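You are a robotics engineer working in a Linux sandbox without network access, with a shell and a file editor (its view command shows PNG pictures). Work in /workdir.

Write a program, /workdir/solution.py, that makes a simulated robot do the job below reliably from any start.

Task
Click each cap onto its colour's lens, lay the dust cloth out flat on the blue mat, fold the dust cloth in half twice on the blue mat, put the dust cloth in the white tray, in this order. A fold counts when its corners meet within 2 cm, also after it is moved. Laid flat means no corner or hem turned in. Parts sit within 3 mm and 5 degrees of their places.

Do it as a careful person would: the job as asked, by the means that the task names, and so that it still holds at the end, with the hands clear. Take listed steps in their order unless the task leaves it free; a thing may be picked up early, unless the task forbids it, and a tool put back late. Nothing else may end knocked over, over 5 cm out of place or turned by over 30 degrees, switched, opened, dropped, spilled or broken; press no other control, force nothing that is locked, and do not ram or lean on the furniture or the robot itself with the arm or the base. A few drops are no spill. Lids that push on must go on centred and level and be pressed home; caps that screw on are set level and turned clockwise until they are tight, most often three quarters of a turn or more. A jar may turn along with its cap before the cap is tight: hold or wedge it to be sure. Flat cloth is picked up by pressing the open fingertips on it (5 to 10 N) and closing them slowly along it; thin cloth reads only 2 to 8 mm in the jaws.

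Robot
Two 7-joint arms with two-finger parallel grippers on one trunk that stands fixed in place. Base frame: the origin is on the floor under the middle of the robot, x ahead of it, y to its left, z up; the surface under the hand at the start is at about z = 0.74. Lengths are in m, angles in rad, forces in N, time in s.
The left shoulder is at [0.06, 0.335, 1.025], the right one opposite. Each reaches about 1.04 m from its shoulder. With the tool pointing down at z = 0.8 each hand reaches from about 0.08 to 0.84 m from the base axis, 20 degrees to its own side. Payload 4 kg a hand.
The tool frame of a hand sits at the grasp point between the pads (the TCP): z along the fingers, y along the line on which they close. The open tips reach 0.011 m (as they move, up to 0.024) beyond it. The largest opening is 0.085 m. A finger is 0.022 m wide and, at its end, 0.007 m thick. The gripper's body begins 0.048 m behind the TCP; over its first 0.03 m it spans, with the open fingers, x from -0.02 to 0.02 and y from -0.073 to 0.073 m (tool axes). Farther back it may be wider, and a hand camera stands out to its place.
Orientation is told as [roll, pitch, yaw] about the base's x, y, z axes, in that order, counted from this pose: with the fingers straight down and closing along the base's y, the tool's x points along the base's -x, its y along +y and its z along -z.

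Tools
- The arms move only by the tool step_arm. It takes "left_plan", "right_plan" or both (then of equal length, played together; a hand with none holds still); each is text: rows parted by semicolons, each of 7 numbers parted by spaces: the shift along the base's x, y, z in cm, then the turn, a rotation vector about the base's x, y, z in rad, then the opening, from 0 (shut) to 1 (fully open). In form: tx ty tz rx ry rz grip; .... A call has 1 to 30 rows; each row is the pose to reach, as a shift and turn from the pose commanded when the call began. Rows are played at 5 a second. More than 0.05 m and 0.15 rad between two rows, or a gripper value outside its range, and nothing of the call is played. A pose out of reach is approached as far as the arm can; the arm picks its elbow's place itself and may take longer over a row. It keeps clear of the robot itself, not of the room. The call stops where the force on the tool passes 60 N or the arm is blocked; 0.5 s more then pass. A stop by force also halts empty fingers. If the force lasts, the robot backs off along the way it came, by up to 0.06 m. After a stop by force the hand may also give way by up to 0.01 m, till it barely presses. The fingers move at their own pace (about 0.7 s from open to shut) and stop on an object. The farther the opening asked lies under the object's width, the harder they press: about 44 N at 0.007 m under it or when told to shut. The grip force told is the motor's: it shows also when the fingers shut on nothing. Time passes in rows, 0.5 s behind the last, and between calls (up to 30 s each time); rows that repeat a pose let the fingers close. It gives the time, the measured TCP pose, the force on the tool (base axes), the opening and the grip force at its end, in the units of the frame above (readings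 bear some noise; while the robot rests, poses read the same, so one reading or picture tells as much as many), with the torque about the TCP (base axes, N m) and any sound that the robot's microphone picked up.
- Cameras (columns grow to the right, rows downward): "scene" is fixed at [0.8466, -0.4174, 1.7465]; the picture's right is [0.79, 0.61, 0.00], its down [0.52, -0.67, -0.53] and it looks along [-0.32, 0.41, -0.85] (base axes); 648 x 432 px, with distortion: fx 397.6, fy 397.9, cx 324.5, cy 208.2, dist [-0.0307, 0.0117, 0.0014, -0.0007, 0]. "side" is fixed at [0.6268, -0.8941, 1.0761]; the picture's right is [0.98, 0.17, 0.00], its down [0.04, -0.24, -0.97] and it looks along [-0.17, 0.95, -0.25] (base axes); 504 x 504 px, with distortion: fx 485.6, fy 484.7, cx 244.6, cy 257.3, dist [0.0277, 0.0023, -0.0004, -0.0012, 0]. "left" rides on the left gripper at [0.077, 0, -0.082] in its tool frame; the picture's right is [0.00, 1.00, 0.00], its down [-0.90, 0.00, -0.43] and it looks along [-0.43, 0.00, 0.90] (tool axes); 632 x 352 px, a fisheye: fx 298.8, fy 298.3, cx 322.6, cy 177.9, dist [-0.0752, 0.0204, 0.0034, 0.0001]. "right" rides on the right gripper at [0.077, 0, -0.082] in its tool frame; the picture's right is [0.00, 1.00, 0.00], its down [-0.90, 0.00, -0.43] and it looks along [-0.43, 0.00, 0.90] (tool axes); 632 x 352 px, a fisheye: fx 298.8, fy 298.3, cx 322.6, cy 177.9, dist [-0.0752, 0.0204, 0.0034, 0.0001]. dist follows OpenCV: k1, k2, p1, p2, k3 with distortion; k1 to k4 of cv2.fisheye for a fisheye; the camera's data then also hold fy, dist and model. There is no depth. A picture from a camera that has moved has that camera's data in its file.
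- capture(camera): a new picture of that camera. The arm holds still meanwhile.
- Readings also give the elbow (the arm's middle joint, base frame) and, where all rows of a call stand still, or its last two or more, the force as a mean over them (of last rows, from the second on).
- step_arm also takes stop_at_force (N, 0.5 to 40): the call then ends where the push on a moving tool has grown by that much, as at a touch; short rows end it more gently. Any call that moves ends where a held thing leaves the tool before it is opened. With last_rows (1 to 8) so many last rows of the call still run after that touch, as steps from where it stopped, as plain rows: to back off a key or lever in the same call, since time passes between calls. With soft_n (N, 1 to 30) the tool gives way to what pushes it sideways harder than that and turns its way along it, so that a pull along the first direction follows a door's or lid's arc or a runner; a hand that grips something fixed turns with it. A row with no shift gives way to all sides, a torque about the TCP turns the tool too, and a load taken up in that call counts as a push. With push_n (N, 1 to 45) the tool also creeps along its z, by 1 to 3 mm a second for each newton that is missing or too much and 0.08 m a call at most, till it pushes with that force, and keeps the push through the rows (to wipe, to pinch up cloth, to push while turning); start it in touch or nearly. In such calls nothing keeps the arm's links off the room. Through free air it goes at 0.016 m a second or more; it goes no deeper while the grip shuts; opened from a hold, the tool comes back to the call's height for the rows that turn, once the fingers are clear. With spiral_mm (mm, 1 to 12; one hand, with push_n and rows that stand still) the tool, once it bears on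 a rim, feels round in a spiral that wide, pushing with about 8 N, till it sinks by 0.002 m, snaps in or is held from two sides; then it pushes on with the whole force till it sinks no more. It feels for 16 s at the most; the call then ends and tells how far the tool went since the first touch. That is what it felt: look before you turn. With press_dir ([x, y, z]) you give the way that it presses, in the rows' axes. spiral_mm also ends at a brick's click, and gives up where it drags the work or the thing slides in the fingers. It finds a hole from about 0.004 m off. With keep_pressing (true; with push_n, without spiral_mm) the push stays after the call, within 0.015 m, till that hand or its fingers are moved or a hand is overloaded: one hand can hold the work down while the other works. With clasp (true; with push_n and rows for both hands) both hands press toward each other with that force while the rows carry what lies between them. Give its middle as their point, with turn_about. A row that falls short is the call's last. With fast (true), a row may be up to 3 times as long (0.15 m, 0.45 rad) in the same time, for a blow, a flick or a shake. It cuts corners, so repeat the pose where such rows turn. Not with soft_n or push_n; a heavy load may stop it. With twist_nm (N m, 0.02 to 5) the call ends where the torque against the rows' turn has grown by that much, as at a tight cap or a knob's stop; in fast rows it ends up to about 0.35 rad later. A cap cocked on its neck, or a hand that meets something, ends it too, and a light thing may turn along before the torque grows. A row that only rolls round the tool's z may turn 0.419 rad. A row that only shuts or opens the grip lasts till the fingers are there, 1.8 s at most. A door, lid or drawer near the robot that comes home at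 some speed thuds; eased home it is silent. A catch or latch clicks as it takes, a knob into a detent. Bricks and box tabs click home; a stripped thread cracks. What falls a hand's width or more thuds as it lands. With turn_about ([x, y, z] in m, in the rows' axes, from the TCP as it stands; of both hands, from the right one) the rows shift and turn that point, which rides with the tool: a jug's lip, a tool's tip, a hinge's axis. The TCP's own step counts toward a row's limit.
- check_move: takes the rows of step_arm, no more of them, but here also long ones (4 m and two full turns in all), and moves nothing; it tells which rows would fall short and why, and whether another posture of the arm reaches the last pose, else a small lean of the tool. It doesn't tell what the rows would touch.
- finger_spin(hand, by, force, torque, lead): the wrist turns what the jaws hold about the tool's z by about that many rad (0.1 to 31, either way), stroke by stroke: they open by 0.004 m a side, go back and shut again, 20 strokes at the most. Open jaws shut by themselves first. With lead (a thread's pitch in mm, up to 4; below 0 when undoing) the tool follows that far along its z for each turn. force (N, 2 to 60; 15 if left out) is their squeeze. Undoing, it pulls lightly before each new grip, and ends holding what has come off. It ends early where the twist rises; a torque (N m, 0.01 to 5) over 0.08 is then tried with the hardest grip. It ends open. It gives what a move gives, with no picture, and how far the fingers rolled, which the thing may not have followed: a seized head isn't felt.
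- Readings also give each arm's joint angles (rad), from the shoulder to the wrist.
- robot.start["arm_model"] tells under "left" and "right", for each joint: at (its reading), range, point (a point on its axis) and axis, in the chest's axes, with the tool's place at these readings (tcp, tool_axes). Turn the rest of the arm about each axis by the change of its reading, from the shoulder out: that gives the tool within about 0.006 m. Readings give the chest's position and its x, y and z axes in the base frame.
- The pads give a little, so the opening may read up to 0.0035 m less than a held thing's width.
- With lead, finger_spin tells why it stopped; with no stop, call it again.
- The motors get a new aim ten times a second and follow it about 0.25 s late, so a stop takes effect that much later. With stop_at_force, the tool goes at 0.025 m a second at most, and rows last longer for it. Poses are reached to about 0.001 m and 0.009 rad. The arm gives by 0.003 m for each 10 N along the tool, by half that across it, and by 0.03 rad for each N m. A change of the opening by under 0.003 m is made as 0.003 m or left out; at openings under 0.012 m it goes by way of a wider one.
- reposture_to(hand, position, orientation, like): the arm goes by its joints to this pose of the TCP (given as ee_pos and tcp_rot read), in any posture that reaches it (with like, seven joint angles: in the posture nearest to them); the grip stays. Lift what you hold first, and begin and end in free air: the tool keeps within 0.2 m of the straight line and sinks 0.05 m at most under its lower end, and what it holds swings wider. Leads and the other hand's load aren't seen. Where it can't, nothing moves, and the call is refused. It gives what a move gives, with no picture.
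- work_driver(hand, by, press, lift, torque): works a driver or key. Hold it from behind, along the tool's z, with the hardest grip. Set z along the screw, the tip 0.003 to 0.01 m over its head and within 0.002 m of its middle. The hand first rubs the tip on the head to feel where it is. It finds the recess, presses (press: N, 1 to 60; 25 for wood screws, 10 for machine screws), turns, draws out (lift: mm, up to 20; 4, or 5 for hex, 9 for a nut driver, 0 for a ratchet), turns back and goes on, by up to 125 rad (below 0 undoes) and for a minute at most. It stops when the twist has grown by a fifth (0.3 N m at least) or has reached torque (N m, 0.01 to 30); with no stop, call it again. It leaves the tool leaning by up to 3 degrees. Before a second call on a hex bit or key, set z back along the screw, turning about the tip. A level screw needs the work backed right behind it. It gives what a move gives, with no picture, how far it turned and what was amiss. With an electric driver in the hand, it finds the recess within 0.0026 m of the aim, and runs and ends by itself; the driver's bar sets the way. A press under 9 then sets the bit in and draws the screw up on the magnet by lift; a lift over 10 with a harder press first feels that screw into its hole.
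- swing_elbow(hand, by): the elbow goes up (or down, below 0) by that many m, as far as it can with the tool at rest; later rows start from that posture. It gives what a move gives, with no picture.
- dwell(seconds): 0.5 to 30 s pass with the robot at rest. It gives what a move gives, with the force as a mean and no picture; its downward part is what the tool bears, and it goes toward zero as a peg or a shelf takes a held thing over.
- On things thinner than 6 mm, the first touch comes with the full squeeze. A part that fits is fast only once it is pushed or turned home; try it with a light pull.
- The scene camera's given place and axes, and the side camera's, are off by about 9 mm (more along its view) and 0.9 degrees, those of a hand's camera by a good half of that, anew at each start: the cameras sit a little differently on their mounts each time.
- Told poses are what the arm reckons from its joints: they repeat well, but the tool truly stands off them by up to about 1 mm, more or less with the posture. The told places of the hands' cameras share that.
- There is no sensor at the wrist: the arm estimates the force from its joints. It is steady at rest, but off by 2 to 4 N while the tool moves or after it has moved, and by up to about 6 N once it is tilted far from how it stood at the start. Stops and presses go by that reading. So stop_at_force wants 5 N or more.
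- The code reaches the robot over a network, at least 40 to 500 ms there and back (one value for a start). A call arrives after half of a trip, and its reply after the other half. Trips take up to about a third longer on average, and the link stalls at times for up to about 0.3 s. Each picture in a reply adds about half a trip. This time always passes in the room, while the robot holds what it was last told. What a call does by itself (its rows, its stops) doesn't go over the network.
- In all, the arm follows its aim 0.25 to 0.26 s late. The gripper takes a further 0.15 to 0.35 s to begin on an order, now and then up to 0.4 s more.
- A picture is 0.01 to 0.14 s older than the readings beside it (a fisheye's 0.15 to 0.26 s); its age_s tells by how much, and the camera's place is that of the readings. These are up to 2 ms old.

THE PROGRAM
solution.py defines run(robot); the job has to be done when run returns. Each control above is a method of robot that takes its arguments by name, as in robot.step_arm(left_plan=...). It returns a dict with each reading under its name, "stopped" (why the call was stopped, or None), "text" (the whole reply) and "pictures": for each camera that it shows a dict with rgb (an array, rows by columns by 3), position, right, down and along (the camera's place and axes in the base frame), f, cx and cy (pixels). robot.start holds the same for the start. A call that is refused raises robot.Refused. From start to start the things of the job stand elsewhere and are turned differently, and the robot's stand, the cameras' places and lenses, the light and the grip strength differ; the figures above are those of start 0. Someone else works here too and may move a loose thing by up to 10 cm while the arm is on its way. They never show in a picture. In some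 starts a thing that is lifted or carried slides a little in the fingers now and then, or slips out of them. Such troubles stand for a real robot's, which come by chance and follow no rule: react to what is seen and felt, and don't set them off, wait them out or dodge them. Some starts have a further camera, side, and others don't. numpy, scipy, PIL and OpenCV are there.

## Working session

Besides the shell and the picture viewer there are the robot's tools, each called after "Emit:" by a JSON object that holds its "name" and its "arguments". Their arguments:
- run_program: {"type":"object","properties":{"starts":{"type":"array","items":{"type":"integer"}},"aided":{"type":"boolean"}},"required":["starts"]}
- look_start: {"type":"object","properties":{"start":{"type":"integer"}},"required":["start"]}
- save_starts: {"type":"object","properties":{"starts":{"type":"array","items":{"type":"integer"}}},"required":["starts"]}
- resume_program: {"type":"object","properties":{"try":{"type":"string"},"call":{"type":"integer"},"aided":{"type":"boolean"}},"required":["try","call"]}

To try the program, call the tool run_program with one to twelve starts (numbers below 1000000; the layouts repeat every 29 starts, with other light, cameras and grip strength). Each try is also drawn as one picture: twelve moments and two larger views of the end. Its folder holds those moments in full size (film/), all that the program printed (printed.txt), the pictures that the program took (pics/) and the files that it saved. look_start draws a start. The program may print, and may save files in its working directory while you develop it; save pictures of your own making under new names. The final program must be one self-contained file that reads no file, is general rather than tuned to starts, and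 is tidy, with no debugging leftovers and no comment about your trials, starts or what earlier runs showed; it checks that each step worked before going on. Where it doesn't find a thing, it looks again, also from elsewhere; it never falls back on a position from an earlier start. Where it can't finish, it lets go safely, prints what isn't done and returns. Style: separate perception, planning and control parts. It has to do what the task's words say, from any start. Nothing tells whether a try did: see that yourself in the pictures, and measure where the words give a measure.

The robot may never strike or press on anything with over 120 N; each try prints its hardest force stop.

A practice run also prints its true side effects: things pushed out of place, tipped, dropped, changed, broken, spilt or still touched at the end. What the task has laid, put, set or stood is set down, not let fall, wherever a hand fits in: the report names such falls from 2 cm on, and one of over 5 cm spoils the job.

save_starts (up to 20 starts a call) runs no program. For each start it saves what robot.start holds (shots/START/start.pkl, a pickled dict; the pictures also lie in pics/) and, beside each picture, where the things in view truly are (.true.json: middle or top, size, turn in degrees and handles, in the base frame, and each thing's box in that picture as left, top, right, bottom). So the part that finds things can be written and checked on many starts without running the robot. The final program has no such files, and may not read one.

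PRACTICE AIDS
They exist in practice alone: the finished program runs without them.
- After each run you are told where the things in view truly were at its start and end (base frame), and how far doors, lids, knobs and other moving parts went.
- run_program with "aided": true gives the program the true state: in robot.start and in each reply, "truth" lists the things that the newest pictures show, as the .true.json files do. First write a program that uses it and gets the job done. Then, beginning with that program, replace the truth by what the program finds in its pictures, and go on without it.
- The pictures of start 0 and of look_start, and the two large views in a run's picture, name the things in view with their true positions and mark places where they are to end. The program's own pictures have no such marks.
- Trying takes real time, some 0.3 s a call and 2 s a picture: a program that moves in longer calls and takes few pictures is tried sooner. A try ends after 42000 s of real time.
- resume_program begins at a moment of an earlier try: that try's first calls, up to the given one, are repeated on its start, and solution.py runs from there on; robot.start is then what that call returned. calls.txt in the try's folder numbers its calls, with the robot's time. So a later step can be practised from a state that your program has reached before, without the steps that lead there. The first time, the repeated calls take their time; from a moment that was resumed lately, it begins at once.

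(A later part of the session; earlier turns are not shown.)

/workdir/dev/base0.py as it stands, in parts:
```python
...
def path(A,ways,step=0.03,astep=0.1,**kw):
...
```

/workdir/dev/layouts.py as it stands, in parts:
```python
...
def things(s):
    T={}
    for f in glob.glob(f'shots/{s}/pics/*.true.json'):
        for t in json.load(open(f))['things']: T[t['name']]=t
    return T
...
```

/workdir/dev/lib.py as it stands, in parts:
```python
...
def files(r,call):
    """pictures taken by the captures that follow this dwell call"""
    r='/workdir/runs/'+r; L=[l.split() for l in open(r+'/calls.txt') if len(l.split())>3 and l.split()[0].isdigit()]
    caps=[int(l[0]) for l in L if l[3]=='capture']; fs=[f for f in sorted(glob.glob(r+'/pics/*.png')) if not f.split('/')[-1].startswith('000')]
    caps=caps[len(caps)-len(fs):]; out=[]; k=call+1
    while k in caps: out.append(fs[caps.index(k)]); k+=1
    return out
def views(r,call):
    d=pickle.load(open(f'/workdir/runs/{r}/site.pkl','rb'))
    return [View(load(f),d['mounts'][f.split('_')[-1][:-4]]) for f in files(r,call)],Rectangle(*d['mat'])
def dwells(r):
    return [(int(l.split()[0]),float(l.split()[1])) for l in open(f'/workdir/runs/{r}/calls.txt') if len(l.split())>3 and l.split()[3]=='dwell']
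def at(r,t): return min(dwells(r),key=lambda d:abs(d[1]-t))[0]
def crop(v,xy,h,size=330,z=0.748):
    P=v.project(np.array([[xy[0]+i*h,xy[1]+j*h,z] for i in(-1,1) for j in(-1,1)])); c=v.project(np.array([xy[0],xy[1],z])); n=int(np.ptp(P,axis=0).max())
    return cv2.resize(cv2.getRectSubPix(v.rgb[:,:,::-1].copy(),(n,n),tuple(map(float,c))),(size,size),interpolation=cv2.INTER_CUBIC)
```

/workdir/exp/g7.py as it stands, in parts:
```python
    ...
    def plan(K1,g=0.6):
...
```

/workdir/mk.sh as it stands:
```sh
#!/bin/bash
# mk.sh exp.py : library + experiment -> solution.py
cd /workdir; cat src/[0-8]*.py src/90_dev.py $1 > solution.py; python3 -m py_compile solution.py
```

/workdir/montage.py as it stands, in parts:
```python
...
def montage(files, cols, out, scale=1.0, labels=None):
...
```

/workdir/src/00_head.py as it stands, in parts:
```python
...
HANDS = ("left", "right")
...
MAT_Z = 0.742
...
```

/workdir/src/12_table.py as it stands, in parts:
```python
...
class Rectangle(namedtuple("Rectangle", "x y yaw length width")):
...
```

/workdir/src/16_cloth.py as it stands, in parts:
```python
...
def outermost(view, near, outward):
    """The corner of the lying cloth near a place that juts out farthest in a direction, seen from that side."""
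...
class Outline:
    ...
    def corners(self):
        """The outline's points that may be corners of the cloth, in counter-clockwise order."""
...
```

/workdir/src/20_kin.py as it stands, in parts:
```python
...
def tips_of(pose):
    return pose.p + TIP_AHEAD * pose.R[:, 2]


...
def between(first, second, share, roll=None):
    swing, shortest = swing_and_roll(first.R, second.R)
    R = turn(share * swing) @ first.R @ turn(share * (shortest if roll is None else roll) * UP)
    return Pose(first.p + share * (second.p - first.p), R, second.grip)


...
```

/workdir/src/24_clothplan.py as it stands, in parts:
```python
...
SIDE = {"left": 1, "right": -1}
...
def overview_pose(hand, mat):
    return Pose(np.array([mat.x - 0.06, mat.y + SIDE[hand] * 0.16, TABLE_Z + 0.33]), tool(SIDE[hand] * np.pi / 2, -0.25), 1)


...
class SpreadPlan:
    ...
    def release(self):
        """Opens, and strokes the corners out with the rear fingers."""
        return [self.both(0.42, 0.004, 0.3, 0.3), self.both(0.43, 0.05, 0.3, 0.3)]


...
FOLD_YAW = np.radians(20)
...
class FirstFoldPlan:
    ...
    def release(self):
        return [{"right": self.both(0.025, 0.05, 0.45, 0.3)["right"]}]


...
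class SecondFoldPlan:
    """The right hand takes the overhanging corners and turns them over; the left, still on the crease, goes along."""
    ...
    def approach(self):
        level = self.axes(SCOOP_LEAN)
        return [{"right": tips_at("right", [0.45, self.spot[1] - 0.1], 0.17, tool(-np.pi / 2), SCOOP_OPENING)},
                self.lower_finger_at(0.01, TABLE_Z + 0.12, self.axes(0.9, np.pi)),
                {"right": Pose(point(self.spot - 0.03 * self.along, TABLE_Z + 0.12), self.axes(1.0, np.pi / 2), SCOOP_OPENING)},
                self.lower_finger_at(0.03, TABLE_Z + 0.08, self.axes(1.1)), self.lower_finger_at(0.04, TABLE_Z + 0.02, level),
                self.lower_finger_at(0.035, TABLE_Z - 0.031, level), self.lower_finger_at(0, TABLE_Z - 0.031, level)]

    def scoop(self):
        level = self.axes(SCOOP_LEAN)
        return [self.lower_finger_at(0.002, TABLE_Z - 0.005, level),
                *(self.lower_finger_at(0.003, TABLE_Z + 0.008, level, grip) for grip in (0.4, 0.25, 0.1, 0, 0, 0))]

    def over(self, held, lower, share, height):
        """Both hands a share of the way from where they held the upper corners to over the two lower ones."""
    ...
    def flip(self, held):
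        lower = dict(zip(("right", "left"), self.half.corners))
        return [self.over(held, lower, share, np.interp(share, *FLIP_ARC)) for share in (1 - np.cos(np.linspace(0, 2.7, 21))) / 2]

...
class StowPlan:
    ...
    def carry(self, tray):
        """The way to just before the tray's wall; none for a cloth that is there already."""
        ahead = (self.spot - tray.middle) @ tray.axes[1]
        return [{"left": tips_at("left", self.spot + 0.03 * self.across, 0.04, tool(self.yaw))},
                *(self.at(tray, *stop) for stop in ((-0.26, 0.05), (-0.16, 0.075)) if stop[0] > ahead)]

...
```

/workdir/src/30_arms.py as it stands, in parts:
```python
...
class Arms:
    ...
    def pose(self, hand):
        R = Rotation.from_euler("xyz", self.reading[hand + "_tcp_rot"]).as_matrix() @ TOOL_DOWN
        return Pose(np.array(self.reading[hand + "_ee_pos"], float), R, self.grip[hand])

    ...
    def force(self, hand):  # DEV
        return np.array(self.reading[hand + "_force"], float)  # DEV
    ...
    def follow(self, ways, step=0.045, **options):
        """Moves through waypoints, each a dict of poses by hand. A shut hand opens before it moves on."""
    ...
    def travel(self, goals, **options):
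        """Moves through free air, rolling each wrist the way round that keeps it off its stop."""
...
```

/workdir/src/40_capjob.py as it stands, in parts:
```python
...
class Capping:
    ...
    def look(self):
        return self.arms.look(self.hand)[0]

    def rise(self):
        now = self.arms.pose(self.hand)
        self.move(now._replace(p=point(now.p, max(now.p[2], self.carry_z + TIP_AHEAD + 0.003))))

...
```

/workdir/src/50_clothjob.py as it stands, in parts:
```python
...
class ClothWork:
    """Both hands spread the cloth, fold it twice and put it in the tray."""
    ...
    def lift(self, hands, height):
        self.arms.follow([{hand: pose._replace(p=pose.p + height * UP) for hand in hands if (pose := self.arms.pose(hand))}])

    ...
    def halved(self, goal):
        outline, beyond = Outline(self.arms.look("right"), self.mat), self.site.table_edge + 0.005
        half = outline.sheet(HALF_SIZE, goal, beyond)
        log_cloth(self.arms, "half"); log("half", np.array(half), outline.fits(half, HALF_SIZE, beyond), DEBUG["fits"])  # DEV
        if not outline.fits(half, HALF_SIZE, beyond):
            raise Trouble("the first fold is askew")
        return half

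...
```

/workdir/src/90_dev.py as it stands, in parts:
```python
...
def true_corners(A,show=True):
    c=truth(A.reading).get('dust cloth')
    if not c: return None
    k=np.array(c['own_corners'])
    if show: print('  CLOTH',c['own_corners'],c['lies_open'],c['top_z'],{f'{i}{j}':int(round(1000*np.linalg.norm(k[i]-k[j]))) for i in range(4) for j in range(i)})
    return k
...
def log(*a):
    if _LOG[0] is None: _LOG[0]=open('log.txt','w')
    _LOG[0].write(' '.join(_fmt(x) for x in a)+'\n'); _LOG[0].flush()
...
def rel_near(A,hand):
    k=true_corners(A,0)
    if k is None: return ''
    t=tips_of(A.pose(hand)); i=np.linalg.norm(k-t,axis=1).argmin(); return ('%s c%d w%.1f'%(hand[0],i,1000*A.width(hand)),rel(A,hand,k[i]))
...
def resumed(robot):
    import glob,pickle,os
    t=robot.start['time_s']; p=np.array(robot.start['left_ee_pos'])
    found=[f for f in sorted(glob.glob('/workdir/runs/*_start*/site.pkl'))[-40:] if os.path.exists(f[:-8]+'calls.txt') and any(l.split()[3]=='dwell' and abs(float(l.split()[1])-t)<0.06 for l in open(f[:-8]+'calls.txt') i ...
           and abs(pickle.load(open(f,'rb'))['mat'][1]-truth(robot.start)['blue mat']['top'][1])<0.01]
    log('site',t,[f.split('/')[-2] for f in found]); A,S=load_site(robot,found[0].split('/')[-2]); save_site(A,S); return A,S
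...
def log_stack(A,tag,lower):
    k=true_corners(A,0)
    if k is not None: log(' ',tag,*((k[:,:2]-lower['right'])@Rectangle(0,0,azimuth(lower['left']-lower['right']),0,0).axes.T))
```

View /workdir/v/m1.png

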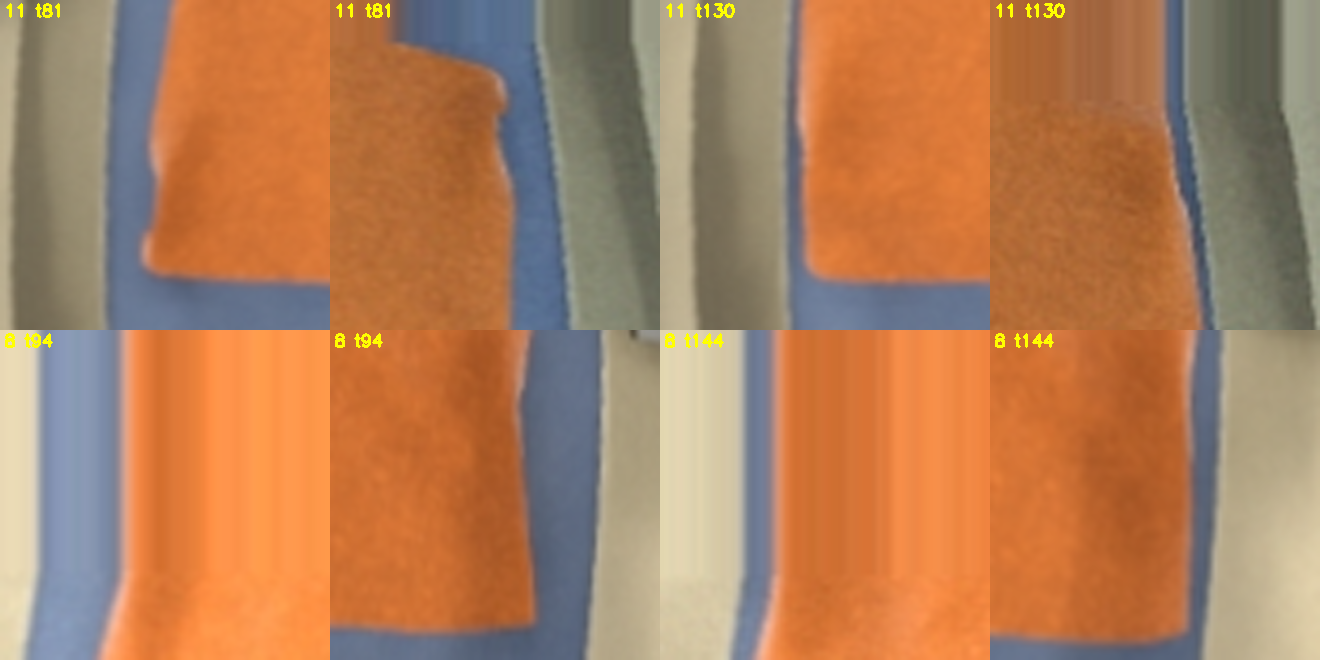

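```bash
cd /workdir && python3 - <<'E'
import sys; sys.path.insert(0,'/workdir/dev')
from lib import *
for s,t in ((21,161),(4,131),(6,134)): print(s,at(f'074_start{s}',t))
E
cat > exp/r6.py <<'E'
def staged(W,half):
    A=W.arms; plan=SecondFoldPlan(half,W.site.table_edge)
    first,*others=plan.approach(); A.travel(first); A.follow(others); A.follow(plan.scoop(),step=0.006)
    log(' scoop',plan.overhang,rel_near(A,'right'))
    held={h:tips_of(A.pose(h))[:2] for h in HANDS}; W.carry(plan.flip(held),0.045)
    lower=dict(zip(HANDS,half.corners[[1,0]]))
    for height in (0.026,0.011):
        lower={h:outermost(v,lower[h],[SIDE[h],-1]@half.axes) for h,v in zip(HANDS,A.look(*HANDS))}
        landing=plan.over(held,lower,1,height); A.follow([landing],step=0.015)
    log_stack(A,'landed',lower); A.look('right','left')
    r,l=plan.release(landing); r0=landing['right']._replace(grip=0.12)
    for k,w in enumerate([{'right':r0},{'right':between(r0,r['right'],0.35)},{'right':between(r0,r['right'],0.7)},r,{'left':landing['left']._replace(grip=0.3)},l]):
        A.follow([w],step=0.015); log_stack(A,'step%d'%k,lower); log('    z',true_corners(A,0)[:,2]-MAT_Z,[A.force(h)/1000 for h in w]); A.look('right')
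    W.rise(); log_stack(A,'rise',lower)
    A.travel({"left": overview_pose("left", W.mat)}); log_stack(A,'left away',lower); W.lift(["right"], 0.08); log_stack(A,'lift',lower); A.look('right')
def run(robot):
    A,S=resumed(robot); W=ClothWork(A,S)
    try:
        staged(W,W.halved(Rectangle(0.535,min(0.15,S.mat.y+0.17)-0.106,FOLD_YAW,0.2,0.3)))
    except Exception as t:
        log('TROUBLE',repr(t)); log(A.reading['text'][:300])
E
./mk.sh exp/r6.py
```

```text
21 97
4 72
6 72
```

Emit:
{"name": "resume_program", "arguments": {"try": "074_start21", "call": 97, "aided": true}}

```text
start 21: the program ran to its end; ended at 223 s after 42 calls; force stops 0; side effects: none; picture: runs/075_start21/film.png
truly, at the start (base frame, m): purple lens cap middle [0.69, -0.371, 0.746], turned 178.0 degrees; red lens cap middle [0.614, -0.418, 0.746], turned 17.0 degrees; yellow lens cap middle [0.455, -0.388, 0.746], turned -31.0 degrees; green lens cap middle [0.677, -0.439, 0.746], turned -78.0 degrees; blue lens cap middle [0.513, -0.452, 0.746], turned -177.0 degrees; dust cloth middle [0.7, -0.01, 0.751], its own corners [[0.552, -0.195, 0.743], [0.706, -0.146, 0.743], [0.856, 0.166, 0.761], [0.714, 0.117, 0.743]], 39% lying open; blue mat top [0.675, -0.01, 0.742], turned -90.0 degrees; white tray top [0.629, 0.379, 0.744], turned -88.0 degrees; chamber cover middle [0.58, -0.57, 0.757], turned -90.0 degrees; scrap tray middle [0.72, -0.57, 0.751], turned -90.0 degrees
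truly, at the end (base frame, m): purple lens cap middle [0.69, -0.371, 0.746], turned 178.0 degrees; red lens cap middle [0.614, -0.418, 0.746], turned 17.0 degrees; yellow lens cap middle [0.455, -0.388, 0.746], turned -31.0 degrees; green lens cap middle [0.677, -0.439, 0.746], turned -78.0 degrees; blue lens cap middle [0.513, -0.452, 0.746], turned -177.0 degrees; dust cloth middle [0.576, -0.043, 0.748], its own corners [[0.503, -0.134, 0.748], [0.521, -0.136, 0.745], [0.527, -0.128, 0.745], [0.502, -0.129, 0.748]], 24% lying open; blue mat top [0.675, -0.01, 0.742], turned -90.0 degrees; white tray top [0.629, 0.379, 0.744], turned -88.0 degrees; white tray middle [0.629, 0.379, 0.755], turned -88.0 degrees
```

```bash
cd /workdir && tail -n +4 runs/075_start21/log.txt | cut -c1-150; python3 - <<'E'
import sys; sys.path.insert(0,'dev')
from lib import *
fs=sorted(glob.glob('runs/075_start21/pics/*right.png'))[-8:]
ims=[cv2.resize(cv2.imread(f)[60:290,200:440],None,fx=1.55,fy=1.55,interpolation=cv2.INTER_CUBIC) for f in fs]
montage(ims,4,'v/m1.png',1,[f[-13:-4] for f in fs])
E
```

```text
 scoop 0.0361 (r c1 w2.8 [-13.1 0.1 -20])
  landed [-2.2 0.8] [5.3 8.5] [5.3 8.5] [-1.2 5.8]
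  step0 [0.0 1.0] [17.5 -6.3] [25 0.4] [2.3 6.5]
    z [4.0 4.0 3.0 5.0] ([-0.8 1.3 -0.5])
  step1 [0.4 1.9] [18.1 -7.6] [25 -0.9] [2.3 6.5]
    z [6.0 3.0 3.0 6.0] ([1.0 1.6 -1.2])
  step2 [0.4 1.9] [18.1 -7.6] [25 -0.9] [2.3 6.5]
    z [6.0 3.0 3.0 6.0] ([-0.3 2.0 0.8])
  step3 [0.4 1.9] [18.1 -7.6] [25 -0.9] [2.3 6.5]
    z [6.0 3.0 3.0 6.0] ([-0.1 1.9 1.4])
  step4 [-0.5 2.3] [16.2 -6.9] [24 -1.4] [0.5 7.3]
    z [6.0 3.0 3.0 6.0] ([0.6 -0.3 -1.8])
  step5 [-0.5 2.3] [15.3 -6.5] [24 -1.4] [0.5 7.3]
    z [6.0 3.0 3.0 6.0] ([-0.4 1.6 -0.5])
  rise [-0.5 2.3] [15.3 -6.5] [24 -1.4] [0.5 7.3]
  left away [-0.5 2.3] [15.3 -6.5] [24 -1.4] [0.5 7.3]
  lift [-0.5 2.3] [15.3 -6.5] [24 -1.4] [0.5 7.3]
```

View /workdir/v/m1.png

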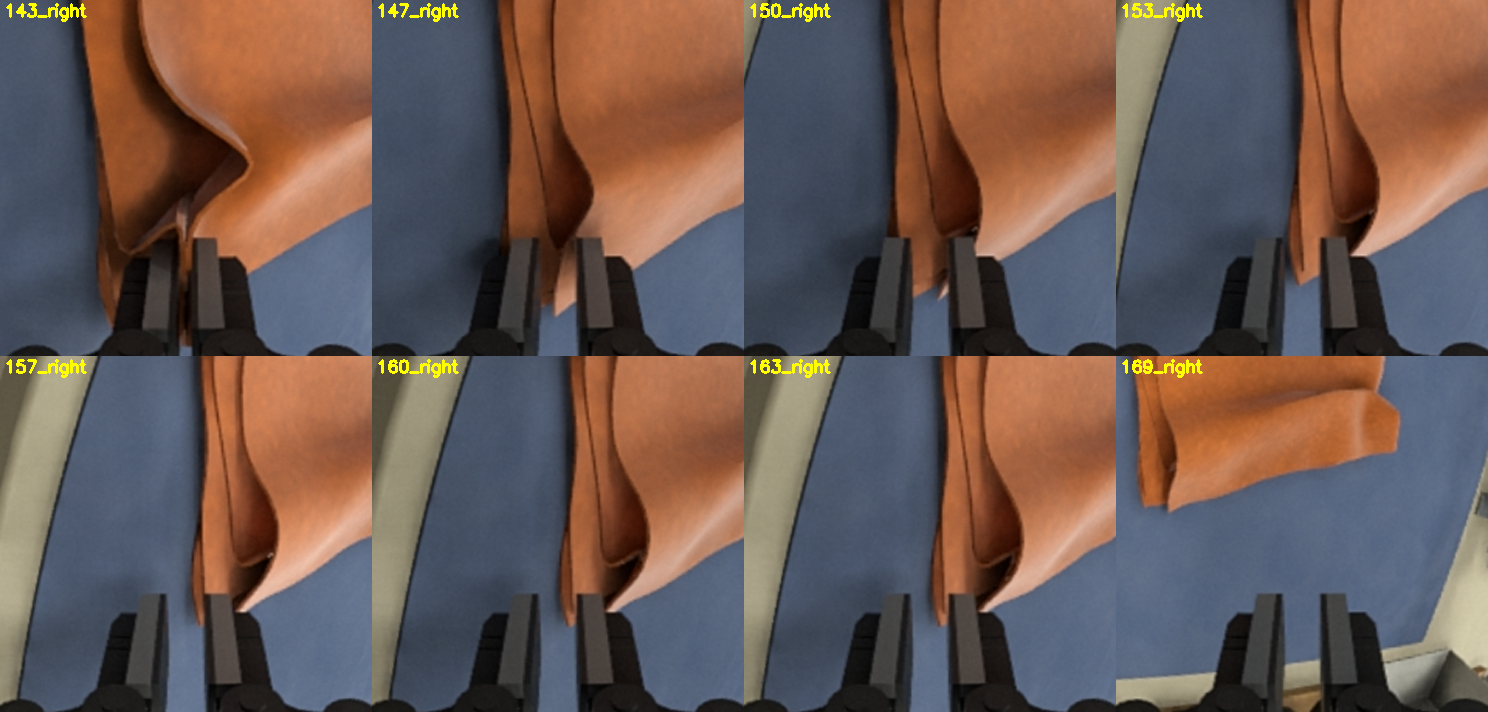

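```bash
cd /workdir && python3 - <<'E'
import sys; sys.path.insert(0,'dev')
from lib import *
rows=[[],[],[]];lab=[]
for s,t in ((4,222),(6,226),(13,254),(17,234),(21,248)):
    r=f'074_start{s}'; D=[d for d in dwells(r) if d[1]<t+1][-3:]
    for k in (0,1): rows[k].append(cv2.resize(cv2.imread(files(r,D[k][0])[0])[0:330,150:490],None,fx=0.9,fy=0.9,interpolation=cv2.INTER_AREA))
    v=views(r,D[2][0])[0][0]; c=things(s)['white tray']['top']; rows[2].append(cv2.resize(crop(v,c,0.115),(306,297))); lab.append(str(s))
montage(sum(rows,[]),5,'v/m1.png',1,lab*3)
E
```

```text
(no output)
```

View /workdir/v/m1.png

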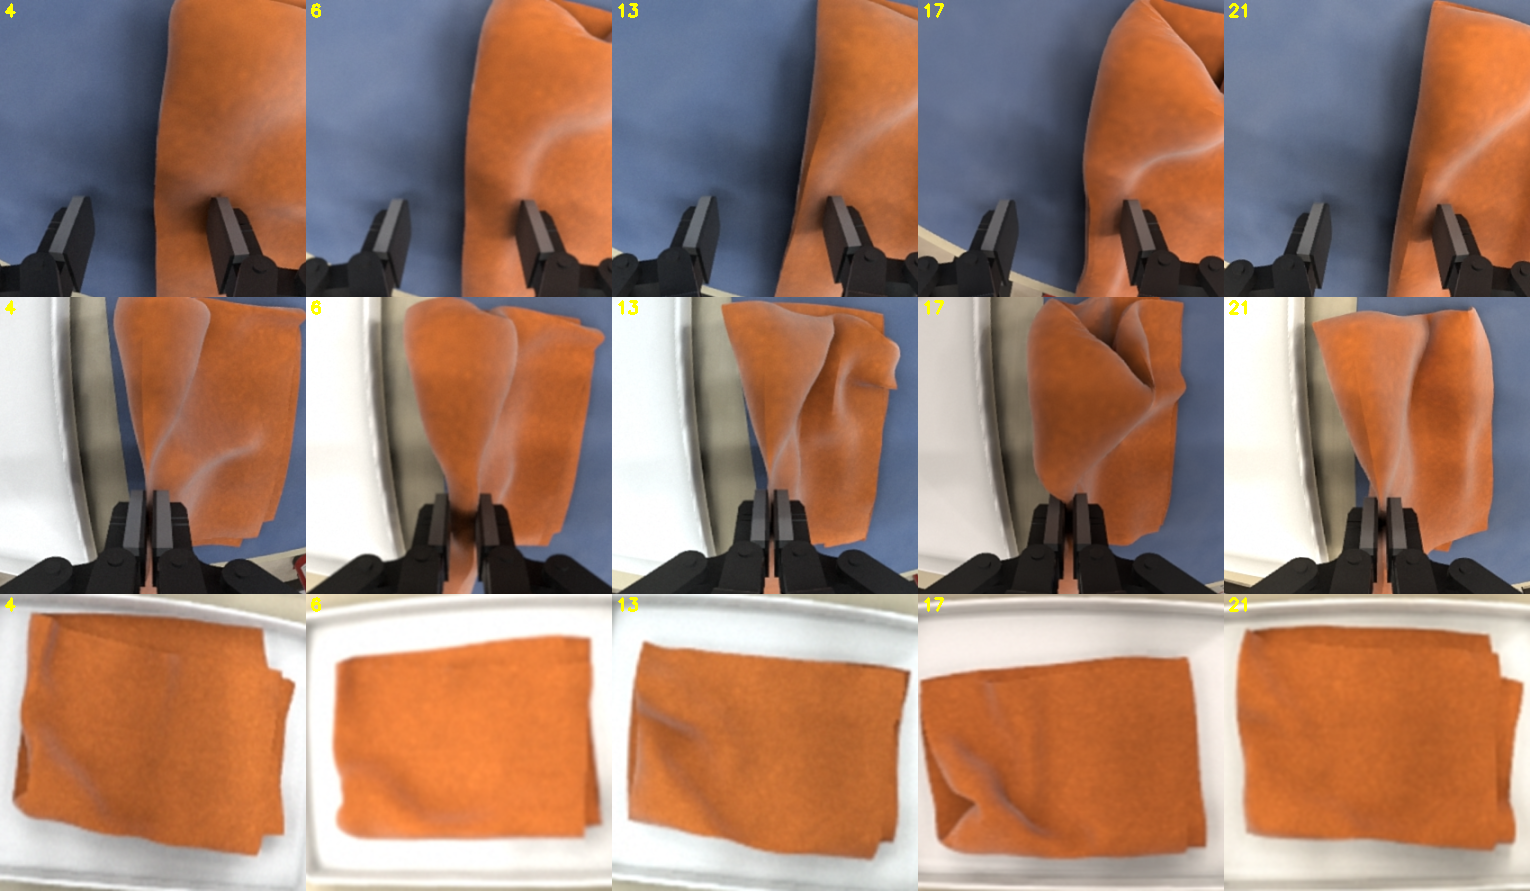

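```bash
cd /workdir && wc -l src/*.py && cat src/00_head.py src/24_clothplan.py
```

```text
   68 src/00_head.py
   97 src/10_see.py
  124 src/12_table.py
  172 src/14_caps.py
  156 src/16_cloth.py
   45 src/18_tray.py
  109 src/20_kin.py
   20 src/21_survey.py
   70 src/22_capplan.py
  294 src/24_clothplan.py
  118 src/30_arms.py
   37 src/35_site.py
  197 src/40_capjob.py
  293 src/50_clothjob.py
   88 src/90_dev.py
 1888 total
"""Caps the lenses, spreads the dust cloth, folds it twice and puts it in the tray."""
import re
from collections import namedtuple
from contextlib import suppress

import cv2
import numpy as np
from scipy import ndimage
from scipy.spatial.transform import Rotation

HANDS = ("left", "right")
UP = np.array([0.0, 0.0, 1.0])
TABLE_Z = 0.74
MAT_Z = 0.742

DEBUG = {}  # DEV
Pose = namedtuple("Pose", "p R grip")


class Trouble(Exception):
    """A step did not go as planned."""


def unit(v):
    v = np.asarray(v, float)
    return v / np.linalg.norm(v)


def heading(angle):
    return np.array([np.cos(angle), np.sin(angle)])


def azimuth(v):
    return float(np.arctan2(v[1], v[0]))


def wrap(angle, period=2 * np.pi):
    return (angle + period / 2) % period - period / 2


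def point(xy, z):
    return np.array([xy[0], xy[1], z], float)


def turn(vector):
    return Rotation.from_rotvec(vector).as_matrix()


def turn_between(first, second):
    return Rotation.from_matrix(second @ first.T).as_rotvec()


def fit(errors, guess, spread, tolerances):
    """Least squares that ignores outliers; each value is expected within its spread of the guess."""
    guess, spread = np.array(guess, float), np.array(spread, float)
    values = guess.copy()
    for tolerance in tolerances:
        error = errors(values)
        slopes = np.column_stack([(errors(values + step) - error) * 100 for step in np.diag(spread) / 100])
        weighted = slopes.T * (0.1 * tolerance ** 2 / (tolerance ** 2 + error ** 2) ** 2)
        values -= spread * np.linalg.solve(weighted @ slopes + np.eye(len(values)),
                                           weighted @ error + (values - guess) / spread)
    return values


def narrowing(first, last, steps=12):
    return [*np.geomspace(first, last, steps), last, last]



# ---------------------------------------------------------------------------
# Planning: where to take hold of the cloth
# ---------------------------------------------------------------------------

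SIDE = {"left": 1, "right": -1}
CORNER_INSET = np.array([0.022, 0.013])
CORNER_OPENING = 0.45
# A pinch on the lying cloth: the fingers close at xy, along the edge there.
Nip = namedtuple("Nip", "xy yaw tilt opening")


def overview_pose(hand, mat):
    return Pose(np.array([mat.x - 0.06, mat.y + SIDE[hand] * 0.16, TABLE_Z + 0.33]), tool(SIDE[hand] * np.pi / 2, -0.25), 1)


def aside_pose(hand, mat):
    return Pose(np.array([mat.x - 0.2, SIDE[hand] * 0.45, TABLE_Z + 0.28]), tool(SIDE[hand] * np.pi / 2), 1)


def looking_pose(xy, yaw, height):
    """The pose whose camera looks down on a place, clear of the fingers."""
    return Pose(point(xy + 0.054 * heading(yaw), TABLE_Z + height), tool(yaw, -0.25), 1)


def tray_poses(mat):
    """For each hand, a pose from which its camera sees the table to the left of the mat."""
    beside = mat.middle + [-0.03, mat.width / 2 + 0.14]
    return {"left": looking_pose(beside, np.pi / 2, 0.3),
            "right": tips_at("right", beside - [0.08, 0.27], 0.27, tool(-np.pi / 2, 0.1), 1)}


def nip_at(hand, xy, yaw, opening):
    """The pinch in reach, both fingertips level, that tilts and turns least from a yaw; None where there is none."""
    options = [(turned, tilt) for turned in (0, -0.17, 0.17, -0.35, 0.35) for tilt in np.arange(-0.75, 0.31, 0.025)]
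    for turned, tilt in sorted(options, key=lambda option: 0.35 * abs(option[0]) + abs(option[1])):
        nip = Nip(xy, yaw + turned, tilt, opening)
        if wrist_distance(hand, *nip_pose(nip, 0.04)[:2]) <= WRIST_REACH + 0.005:
            return nip
    return None


def nip_pose(nip, height):
    """The pose with the fingers' lowest edges at a height over the pinch."""
    R = tool(nip.yaw, nip.tilt)
    past = FINGER_HALF_WIDTH * np.clip(nip.tilt / 0.3, -1, 1) * np.cos(nip.tilt) * heading(nip.yaw)
    edge = FINGER_HALF_WIDTH * abs(np.sin(nip.tilt))
    return Pose(point(nip.xy + past, MAT_Z + height + edge) - TIP_AHEAD * R[:, 2], R, nip.opening)


def corner_nip(hand, corner):
    """The pinch at a corner, and the turn that brings its trailing edge round toward the robot."""
    trailing = corner.ahead if hand == "left" else corner.behind
    xy = corner.xy + CORNER_INSET @ [heading(trailing), heading(trailing + SIDE[hand] * np.pi / 2)]
    swing = wrap(np.pi - trailing)

    def room(nip):
        first = winding(hand, nip_pose(nip, 0))
        last = winding(hand, Pose(np.array([0.6, SIDE[hand] * 0.13, 0.85]), tool(nip.yaw + swing), 0))
        return min(abs(wrap(first)), abs(wrap(last)), 0.5) - max(nip.tilt, 0) - 9 * (abs(last - first + swing) > np.pi) - 0.01 * first

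    nips = [nip for way in (1, -1) if (nip := nip_at(hand, xy, trailing + way * np.pi / 2, CORNER_OPENING))]
    if not nips:
        return None
    nip = max(nips, key=room)
    return nip._replace(tilt=min(nip.tilt, -0.3)) if hand == "left" else nip, swing


def short_edge(corners):
    """The two corners, by hand, that most likely end one short edge of the cloth, and can be held uncrossed."""
    pairs = []
    for right in corners:
        for left in corners:
            way = left.xy - right.xy
            span, across = np.linalg.norm(way), azimuth(way)
            if 0.11 < span < CLOTH_SIZE[1] + 0.015 and corner_nip("left", left) and corner_nip("right", right):
                twist = abs(wrap(right.ahead - across)) + abs(wrap(left.behind - across - np.pi))
                crossed = max(0, abs(wrap(across - np.pi / 2)) - 1.6)
                pairs.append((left.flaw + right.flaw + twist + 5 * crossed, len(pairs), {"left": left, "right": right}))
    DEBUG["pairs"] = [round(p[0], 2) for p in sorted(pairs)]  # DEV
    return min(pairs)[2] if pairs else None


# ---------------------------------------------------------------------------
# Planning: ways for the held cloth
# ---------------------------------------------------------------------------

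class SpreadPlan:
    """Hangs the cloth by two corners in front of the table and draws it over the edge on to the mat."""

    def __init__(self, corners, mat):
        self.nips, self.swings = ({hand: corner_nip(hand, corners[hand])[k] for hand in HANDS} for k in (0, 1))
        self.origin = np.array([mat.x - mat.length / 2, np.clip(0, mat.y - 0.04, mat.y + 0.04)])
        self.across = azimuth(corners["left"].xy - corners["right"].xy)

    def making_room(self, hand):
        """Where the hand that has its corner waits, leaning away from the other corner."""
        nip = self.nips[hand]
        toward = self.across + (np.pi if hand == "left" else 0)
        return tips_at(hand, nip.xy, 0.03, leaned(tool(nip.yaw), toward, 0.45))

    def both(self, ahead, height, lean, grip=0.0, share=1.0, half_span=CLOTH_SIZE[1] / 2 - CORNER_INSET[1] - 0.003):
        across = heading(np.pi / 2 + (1 - share) * wrap(self.across - np.pi / 2))
        return {hand: tips_at(hand, self.origin + [ahead, 0] + SIDE[hand] * half_span * across, height,
                              leaned(tool(self.nips[hand].yaw + share * self.swings[hand]), 0, lean), grip)
                for hand in HANDS}

    def hang(self):
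        return [self.both(0.13, 0.18, 0, share=0.6, half_span=0.12), self.both(0.03, 0.36, -0.25), self.both(-0.045, 0.36, -0.3)]

    def lay(self):
        return [self.both(-0.045, 0.30, -0.3), self.both(0.025, 0.28, -0.15), self.both(0.265, 0.06, 0.25),
                self.both(0.335, 0.025, 0.3), self.both(0.375, 0.006, 0.3)]

    def release(self):
        """Opens, and strokes the corners out with the rear fingers."""
        return [self.both(0.42, 0.004, 0.3, 0.3), self.both(0.43, 0.05, 0.3, 0.3)]


def loose_end(outline, mat, toward):
    """A hand, and its pinch on the part of the cloth that juts out farthest toward an azimuth."""
    inner = outline.chart.xy[outline.depths > min(0.02, 0.7 * outline.depths.max())]
    for xy in inner[np.argsort(-inner @ heading(toward))][::50]:
        hand = "left" if xy[1] > mat.y else "right"
        if xy[0] > mat.x - mat.length / 2 + 0.015 and (nip := nip_at(hand, xy, SIDE[hand] * np.pi / 2, CORNER_OPENING)):
            return hand, nip
    raise Trouble("no part of the cloth is in reach")


def trailing_way(hand, pose, mat):
    """Lets the cloth hang out from one hand, and trails it down across the mat."""
    R = tool(azimuth(-pose.R[:, 0]))
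    stops = [(tips_of(pose)[:2] - mat.middle, 0.36), ([-0.05, -0.1 * SIDE[hand]], 0.4), ([0.02, 0.17 * SIDE[hand]], 0.015)]
    return [{hand: tips_at(hand, mat.middle + xy, height, R)} for xy, height in stops]


def stroke(hand, start, end):
    """The shut fingertips' places at the two ends of a slide."""
    nip = nip_at(hand, max(start, end, key=lambda xy: np.linalg.norm(xy - SHOULDER[hand][:2])), np.pi, 0)
    if nip is None:
        raise Trouble("a corner is out of reach")
    return [nip._replace(xy=xy, tilt=min(nip.tilt, -0.3)) for xy in (start, end)]


def unrolling_stroke(hand, sheet):
    """The stroke that draws a far corner of the lying cloth inward, so that what is turned under there rolls out."""
    return stroke(hand, *(sheet.middle + ([sheet.length / 2, sheet.width / 2] - np.array(inset)) * [1, SIDE[hand]] @ sheet.axes
                          for inset in ((0.055, 0.045), (0.11, 0.085))))


def stretching_strokes(sheet, outline, mat):
    """Strokes that draw the two far corners out till the cloth lies taut."""
    near, far = ({hand: outline.border[np.argmax(outline.border @ ([end, SIDE[hand]] @ sheet.axes))] for hand in HANDS}
                 for end in (-1, 1))
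    x = min(max(xy[0] for xy in near.values()) + CLOTH_SIZE[0] + 0.008, mat.x + mat.length / 2 - 0.012)
    y = np.mean([xy[1] for xy in (*near.values(), *far.values())])
    insets = {hand: np.array([0.01, SIDE[hand] * 0.014]) @ sheet.axes for hand in HANDS}
    return {hand: stroke(hand, far[hand] - insets[hand], [x, y + SIDE[hand] * (CLOTH_SIZE[1] / 2 + 0.005)] - insets[hand])
            for hand in HANDS}


EDGE_INSET = 0.02
EDGE_OPENING = 0.5
FOLD_YAW = np.radians(20)
OVERHANG = 0.033


class FirstFoldPlan:
    """Lifts the cloth by the middles of its long edges, so that it hangs in halves, and lays it down aslant.

    The two left corners end up just over the table's edge, where a finger can get under both.
    """

    def __init__(self, corners, mat, table_edge):
        near_right, far_right, far_left, near_left = corners
        self.nips = {}
        for hand, near, far in (("left", near_left, far_left), ("right", near_right, far_right)):
            yaw = azimuth(far - near) + SIDE[hand] * np.pi / 2
            self.nips[hand] = nip_at(hand, (near + far) / 2 - EDGE_INSET * heading(yaw), yaw, EDGE_OPENING)
        self.half_span = np.linalg.norm(self.nips["left"].xy - self.nips["right"].xy) / 2 - 0.001
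        overhanging = np.array([table_edge - OVERHANG, min(0.15, mat.y + 0.17)])
        self.goal = Rectangle(*(overhanging + HALF_SIZE * [0.5, -0.5] @ Rectangle(0, 0, FOLD_YAW, 0, 0).axes), FOLD_YAW, *HALF_SIZE)

    def both(self, ahead, height, lean, grip=0.0):
        crease = self.goal.length / 2 - 0.0235 + ahead
        return {hand: tips_at(hand, self.goal.middle + np.array([crease, SIDE[hand] * self.half_span]) @ self.goal.axes, height,
                              leaned(tool(FOLD_YAW + SIDE[hand] * np.pi / 2), FOLD_YAW, -lean), grip) for hand in HANDS}

    def hang(self):
        return [self.both(0, 0.2, 0.1), self.both(-0.27, 0.2, 0.25), self.both(-0.26, 0.14, 0.25)]

    def lay(self):
        return [self.both(-0.056, 0.04, 0.3), self.both(0, 0.01, 0.45)]

    def release(self):
        return [{"right": self.both(0.025, 0.05, 0.45, 0.3)["right"]}]


SCOOP_INSET = 0.016
SCOOP_LEAN = 1.35
SCOOP_OPENING = 0.6
SCOOP_LOSS = 0.019
LANDING_LEAN = 0.7
# Shares of the way across, and the hands' heights there: low enough not to peel the cloth past its middle.
FLIP_ARC = ([0, 0.025, 0.1, 0.25, 0.4, 0.6, 0.8, 0.95], [0.01, 0.045, 0.078, 0.102, 0.095, 0.07, 0.045, 0.03])


class SecondFoldPlan:
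    """The right hand takes the overhanging corners and turns them over; the left, still on the crease, goes along."""

    def __init__(self, half, table_edge):
        self.half = half
        self.along, self.across = half.axes
        side = half.corners[3] - SCOOP_INSET * self.across
        self.spot = side + self.along * (table_edge - 0.01 - side[0]) / self.along[0]
        self.overhang = (self.spot - side) @ self.along

    def axes(self, lean, roll=0.0):
        return turn(self.half.yaw * UP) @ leaned(tool(np.pi / 2 - roll), 0, lean)

    def lower_finger_at(self, back, z, R, grip=SCOOP_OPENING):
        upward = R[:, 1] * np.sign(R[2, 1])
        tip = point(self.spot - back * self.along, z)
        return {"right": Pose(tip + upward * grip * FULL_OPENING / 2 - tip_ahead(grip) * R[:, 2], R, grip)}

    def approach(self):
        level = self.axes(SCOOP_LEAN)
        return [{"right": tips_at("right", [0.45, self.spot[1] - 0.1], 0.17, tool(-np.pi / 2), SCOOP_OPENING)},
                self.lower_finger_at(0.01, TABLE_Z + 0.12, self.axes(0.9, np.pi)),
                {"right": Pose(point(self.spot - 0.03 * self.along, TABLE_Z + 0.12), self.axes(1.0, np.pi / 2), SCOOP_OPENING)},
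                self.lower_finger_at(0.03, TABLE_Z + 0.08, self.axes(1.1)), self.lower_finger_at(0.04, TABLE_Z + 0.02, level),
                self.lower_finger_at(0.035, TABLE_Z - 0.031, level), self.lower_finger_at(0, TABLE_Z - 0.031, level)]

    def scoop(self):
        level = self.axes(SCOOP_LEAN)
        return [self.lower_finger_at(0.002, TABLE_Z - 0.005, level),
                *(self.lower_finger_at(0.003, TABLE_Z + 0.008, level, grip) for grip in (0.4, 0.25, 0.1, 0, 0, 0))]

    def over(self, held, lower, share, height):
        """Both hands a share of the way from where they held the upper corners to over the two lower ones."""
        side = Rectangle(0, 0, azimuth(lower["left"] - lower["right"]), 0, 0)
        span = (held["left"] - held["right"]) @ self.along - 0.002
        inserted = self.overhang - SCOOP_LOSS
        landings = {"right": [inserted, 0.02], "left": [inserted + span, 0.023]}
        right, left = (held[hand] + share * (lower["right"] + landings[hand] @ side.axes - held[hand]) for hand in landings)
        roll = min(np.pi, 1.2 * np.arccos(1 - 2 * share))
        R = self.axes(max(LANDING_LEAN, SCOOP_LEAN - 0.3 * roll), roll)
        return {"right": Pose(point(right, MAT_Z + 0.003 + height) - TIP_AHEAD * R[:, 2], R, 0),
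                "left": tips_at("left", left, height - 0.02 * np.sin(roll),
                                leaned(tool(self.half.yaw + np.pi / 2 + roll), self.half.yaw, -0.45))}

    def flip(self, held):
        lower = dict(zip(("right", "left"), self.half.corners))
        return [self.over(held, lower, share, np.interp(share, *FLIP_ARC)) for share in (1 - np.cos(np.linspace(0, 2.7, 21))) / 2]

    def release(self, poses):
        """The right hand slips off while the left one still holds the edge taut."""
        left, right = poses["left"], poses["right"]._replace(grip=0.12)
        return [{"right": right._replace(p=right.p + point(-0.035 * self.along, 0.006))},
                {"left": tips_at("left", tips_of(left)[:2] + 0.025 * self.along, 0.05, left.R, 0.3)}]


CLAMP_INSET = 0.028
CLAMP_OPENING = 0.6


class StowPlan:
    """The left hand clamps the folded cloth at its last crease and draws it over the wall into the tray."""

    def __init__(self, folded):
        across = folded.axes[1]
        self.yaw = folded.yaw + np.pi
        self.lead = folded.width / 2 - CLAMP_INSET
        self.spot = folded.middle + self.lead * across
        self.shift = -CLAMP_OPENING * FULL_OPENING / 2 * across
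        self.nip = nip_at("left", self.spot - self.shift, self.yaw, CLAMP_OPENING)
        self.across = across

    @staticmethod
    def at(tray, ahead, height, grip=0.0):
        return {"left": tips_at("left", tray.middle + ahead * tray.axes[1], height, tool(tray.yaw + np.pi), grip)}

    def carry(self, tray):
        """The way to just before the tray's wall; none for a cloth that is there already."""
        ahead = (self.spot - tray.middle) @ tray.axes[1]
        return [{"left": tips_at("left", self.spot + 0.03 * self.across, 0.04, tool(self.yaw))},
                *(self.at(tray, *stop) for stop in ((-0.26, 0.05), (-0.16, 0.075)) if stop[0] > ahead)]

    def lower(self, tray):
        return [self.at(tray, 0, 0.07), self.at(tray, self.lead - 0.015, 0.055), self.at(tray, self.lead + 0.012, 0.015)]

    def release(self, tray):
        return [self.at(tray, self.lead + 0.015, 0.06, 0.2)]
```

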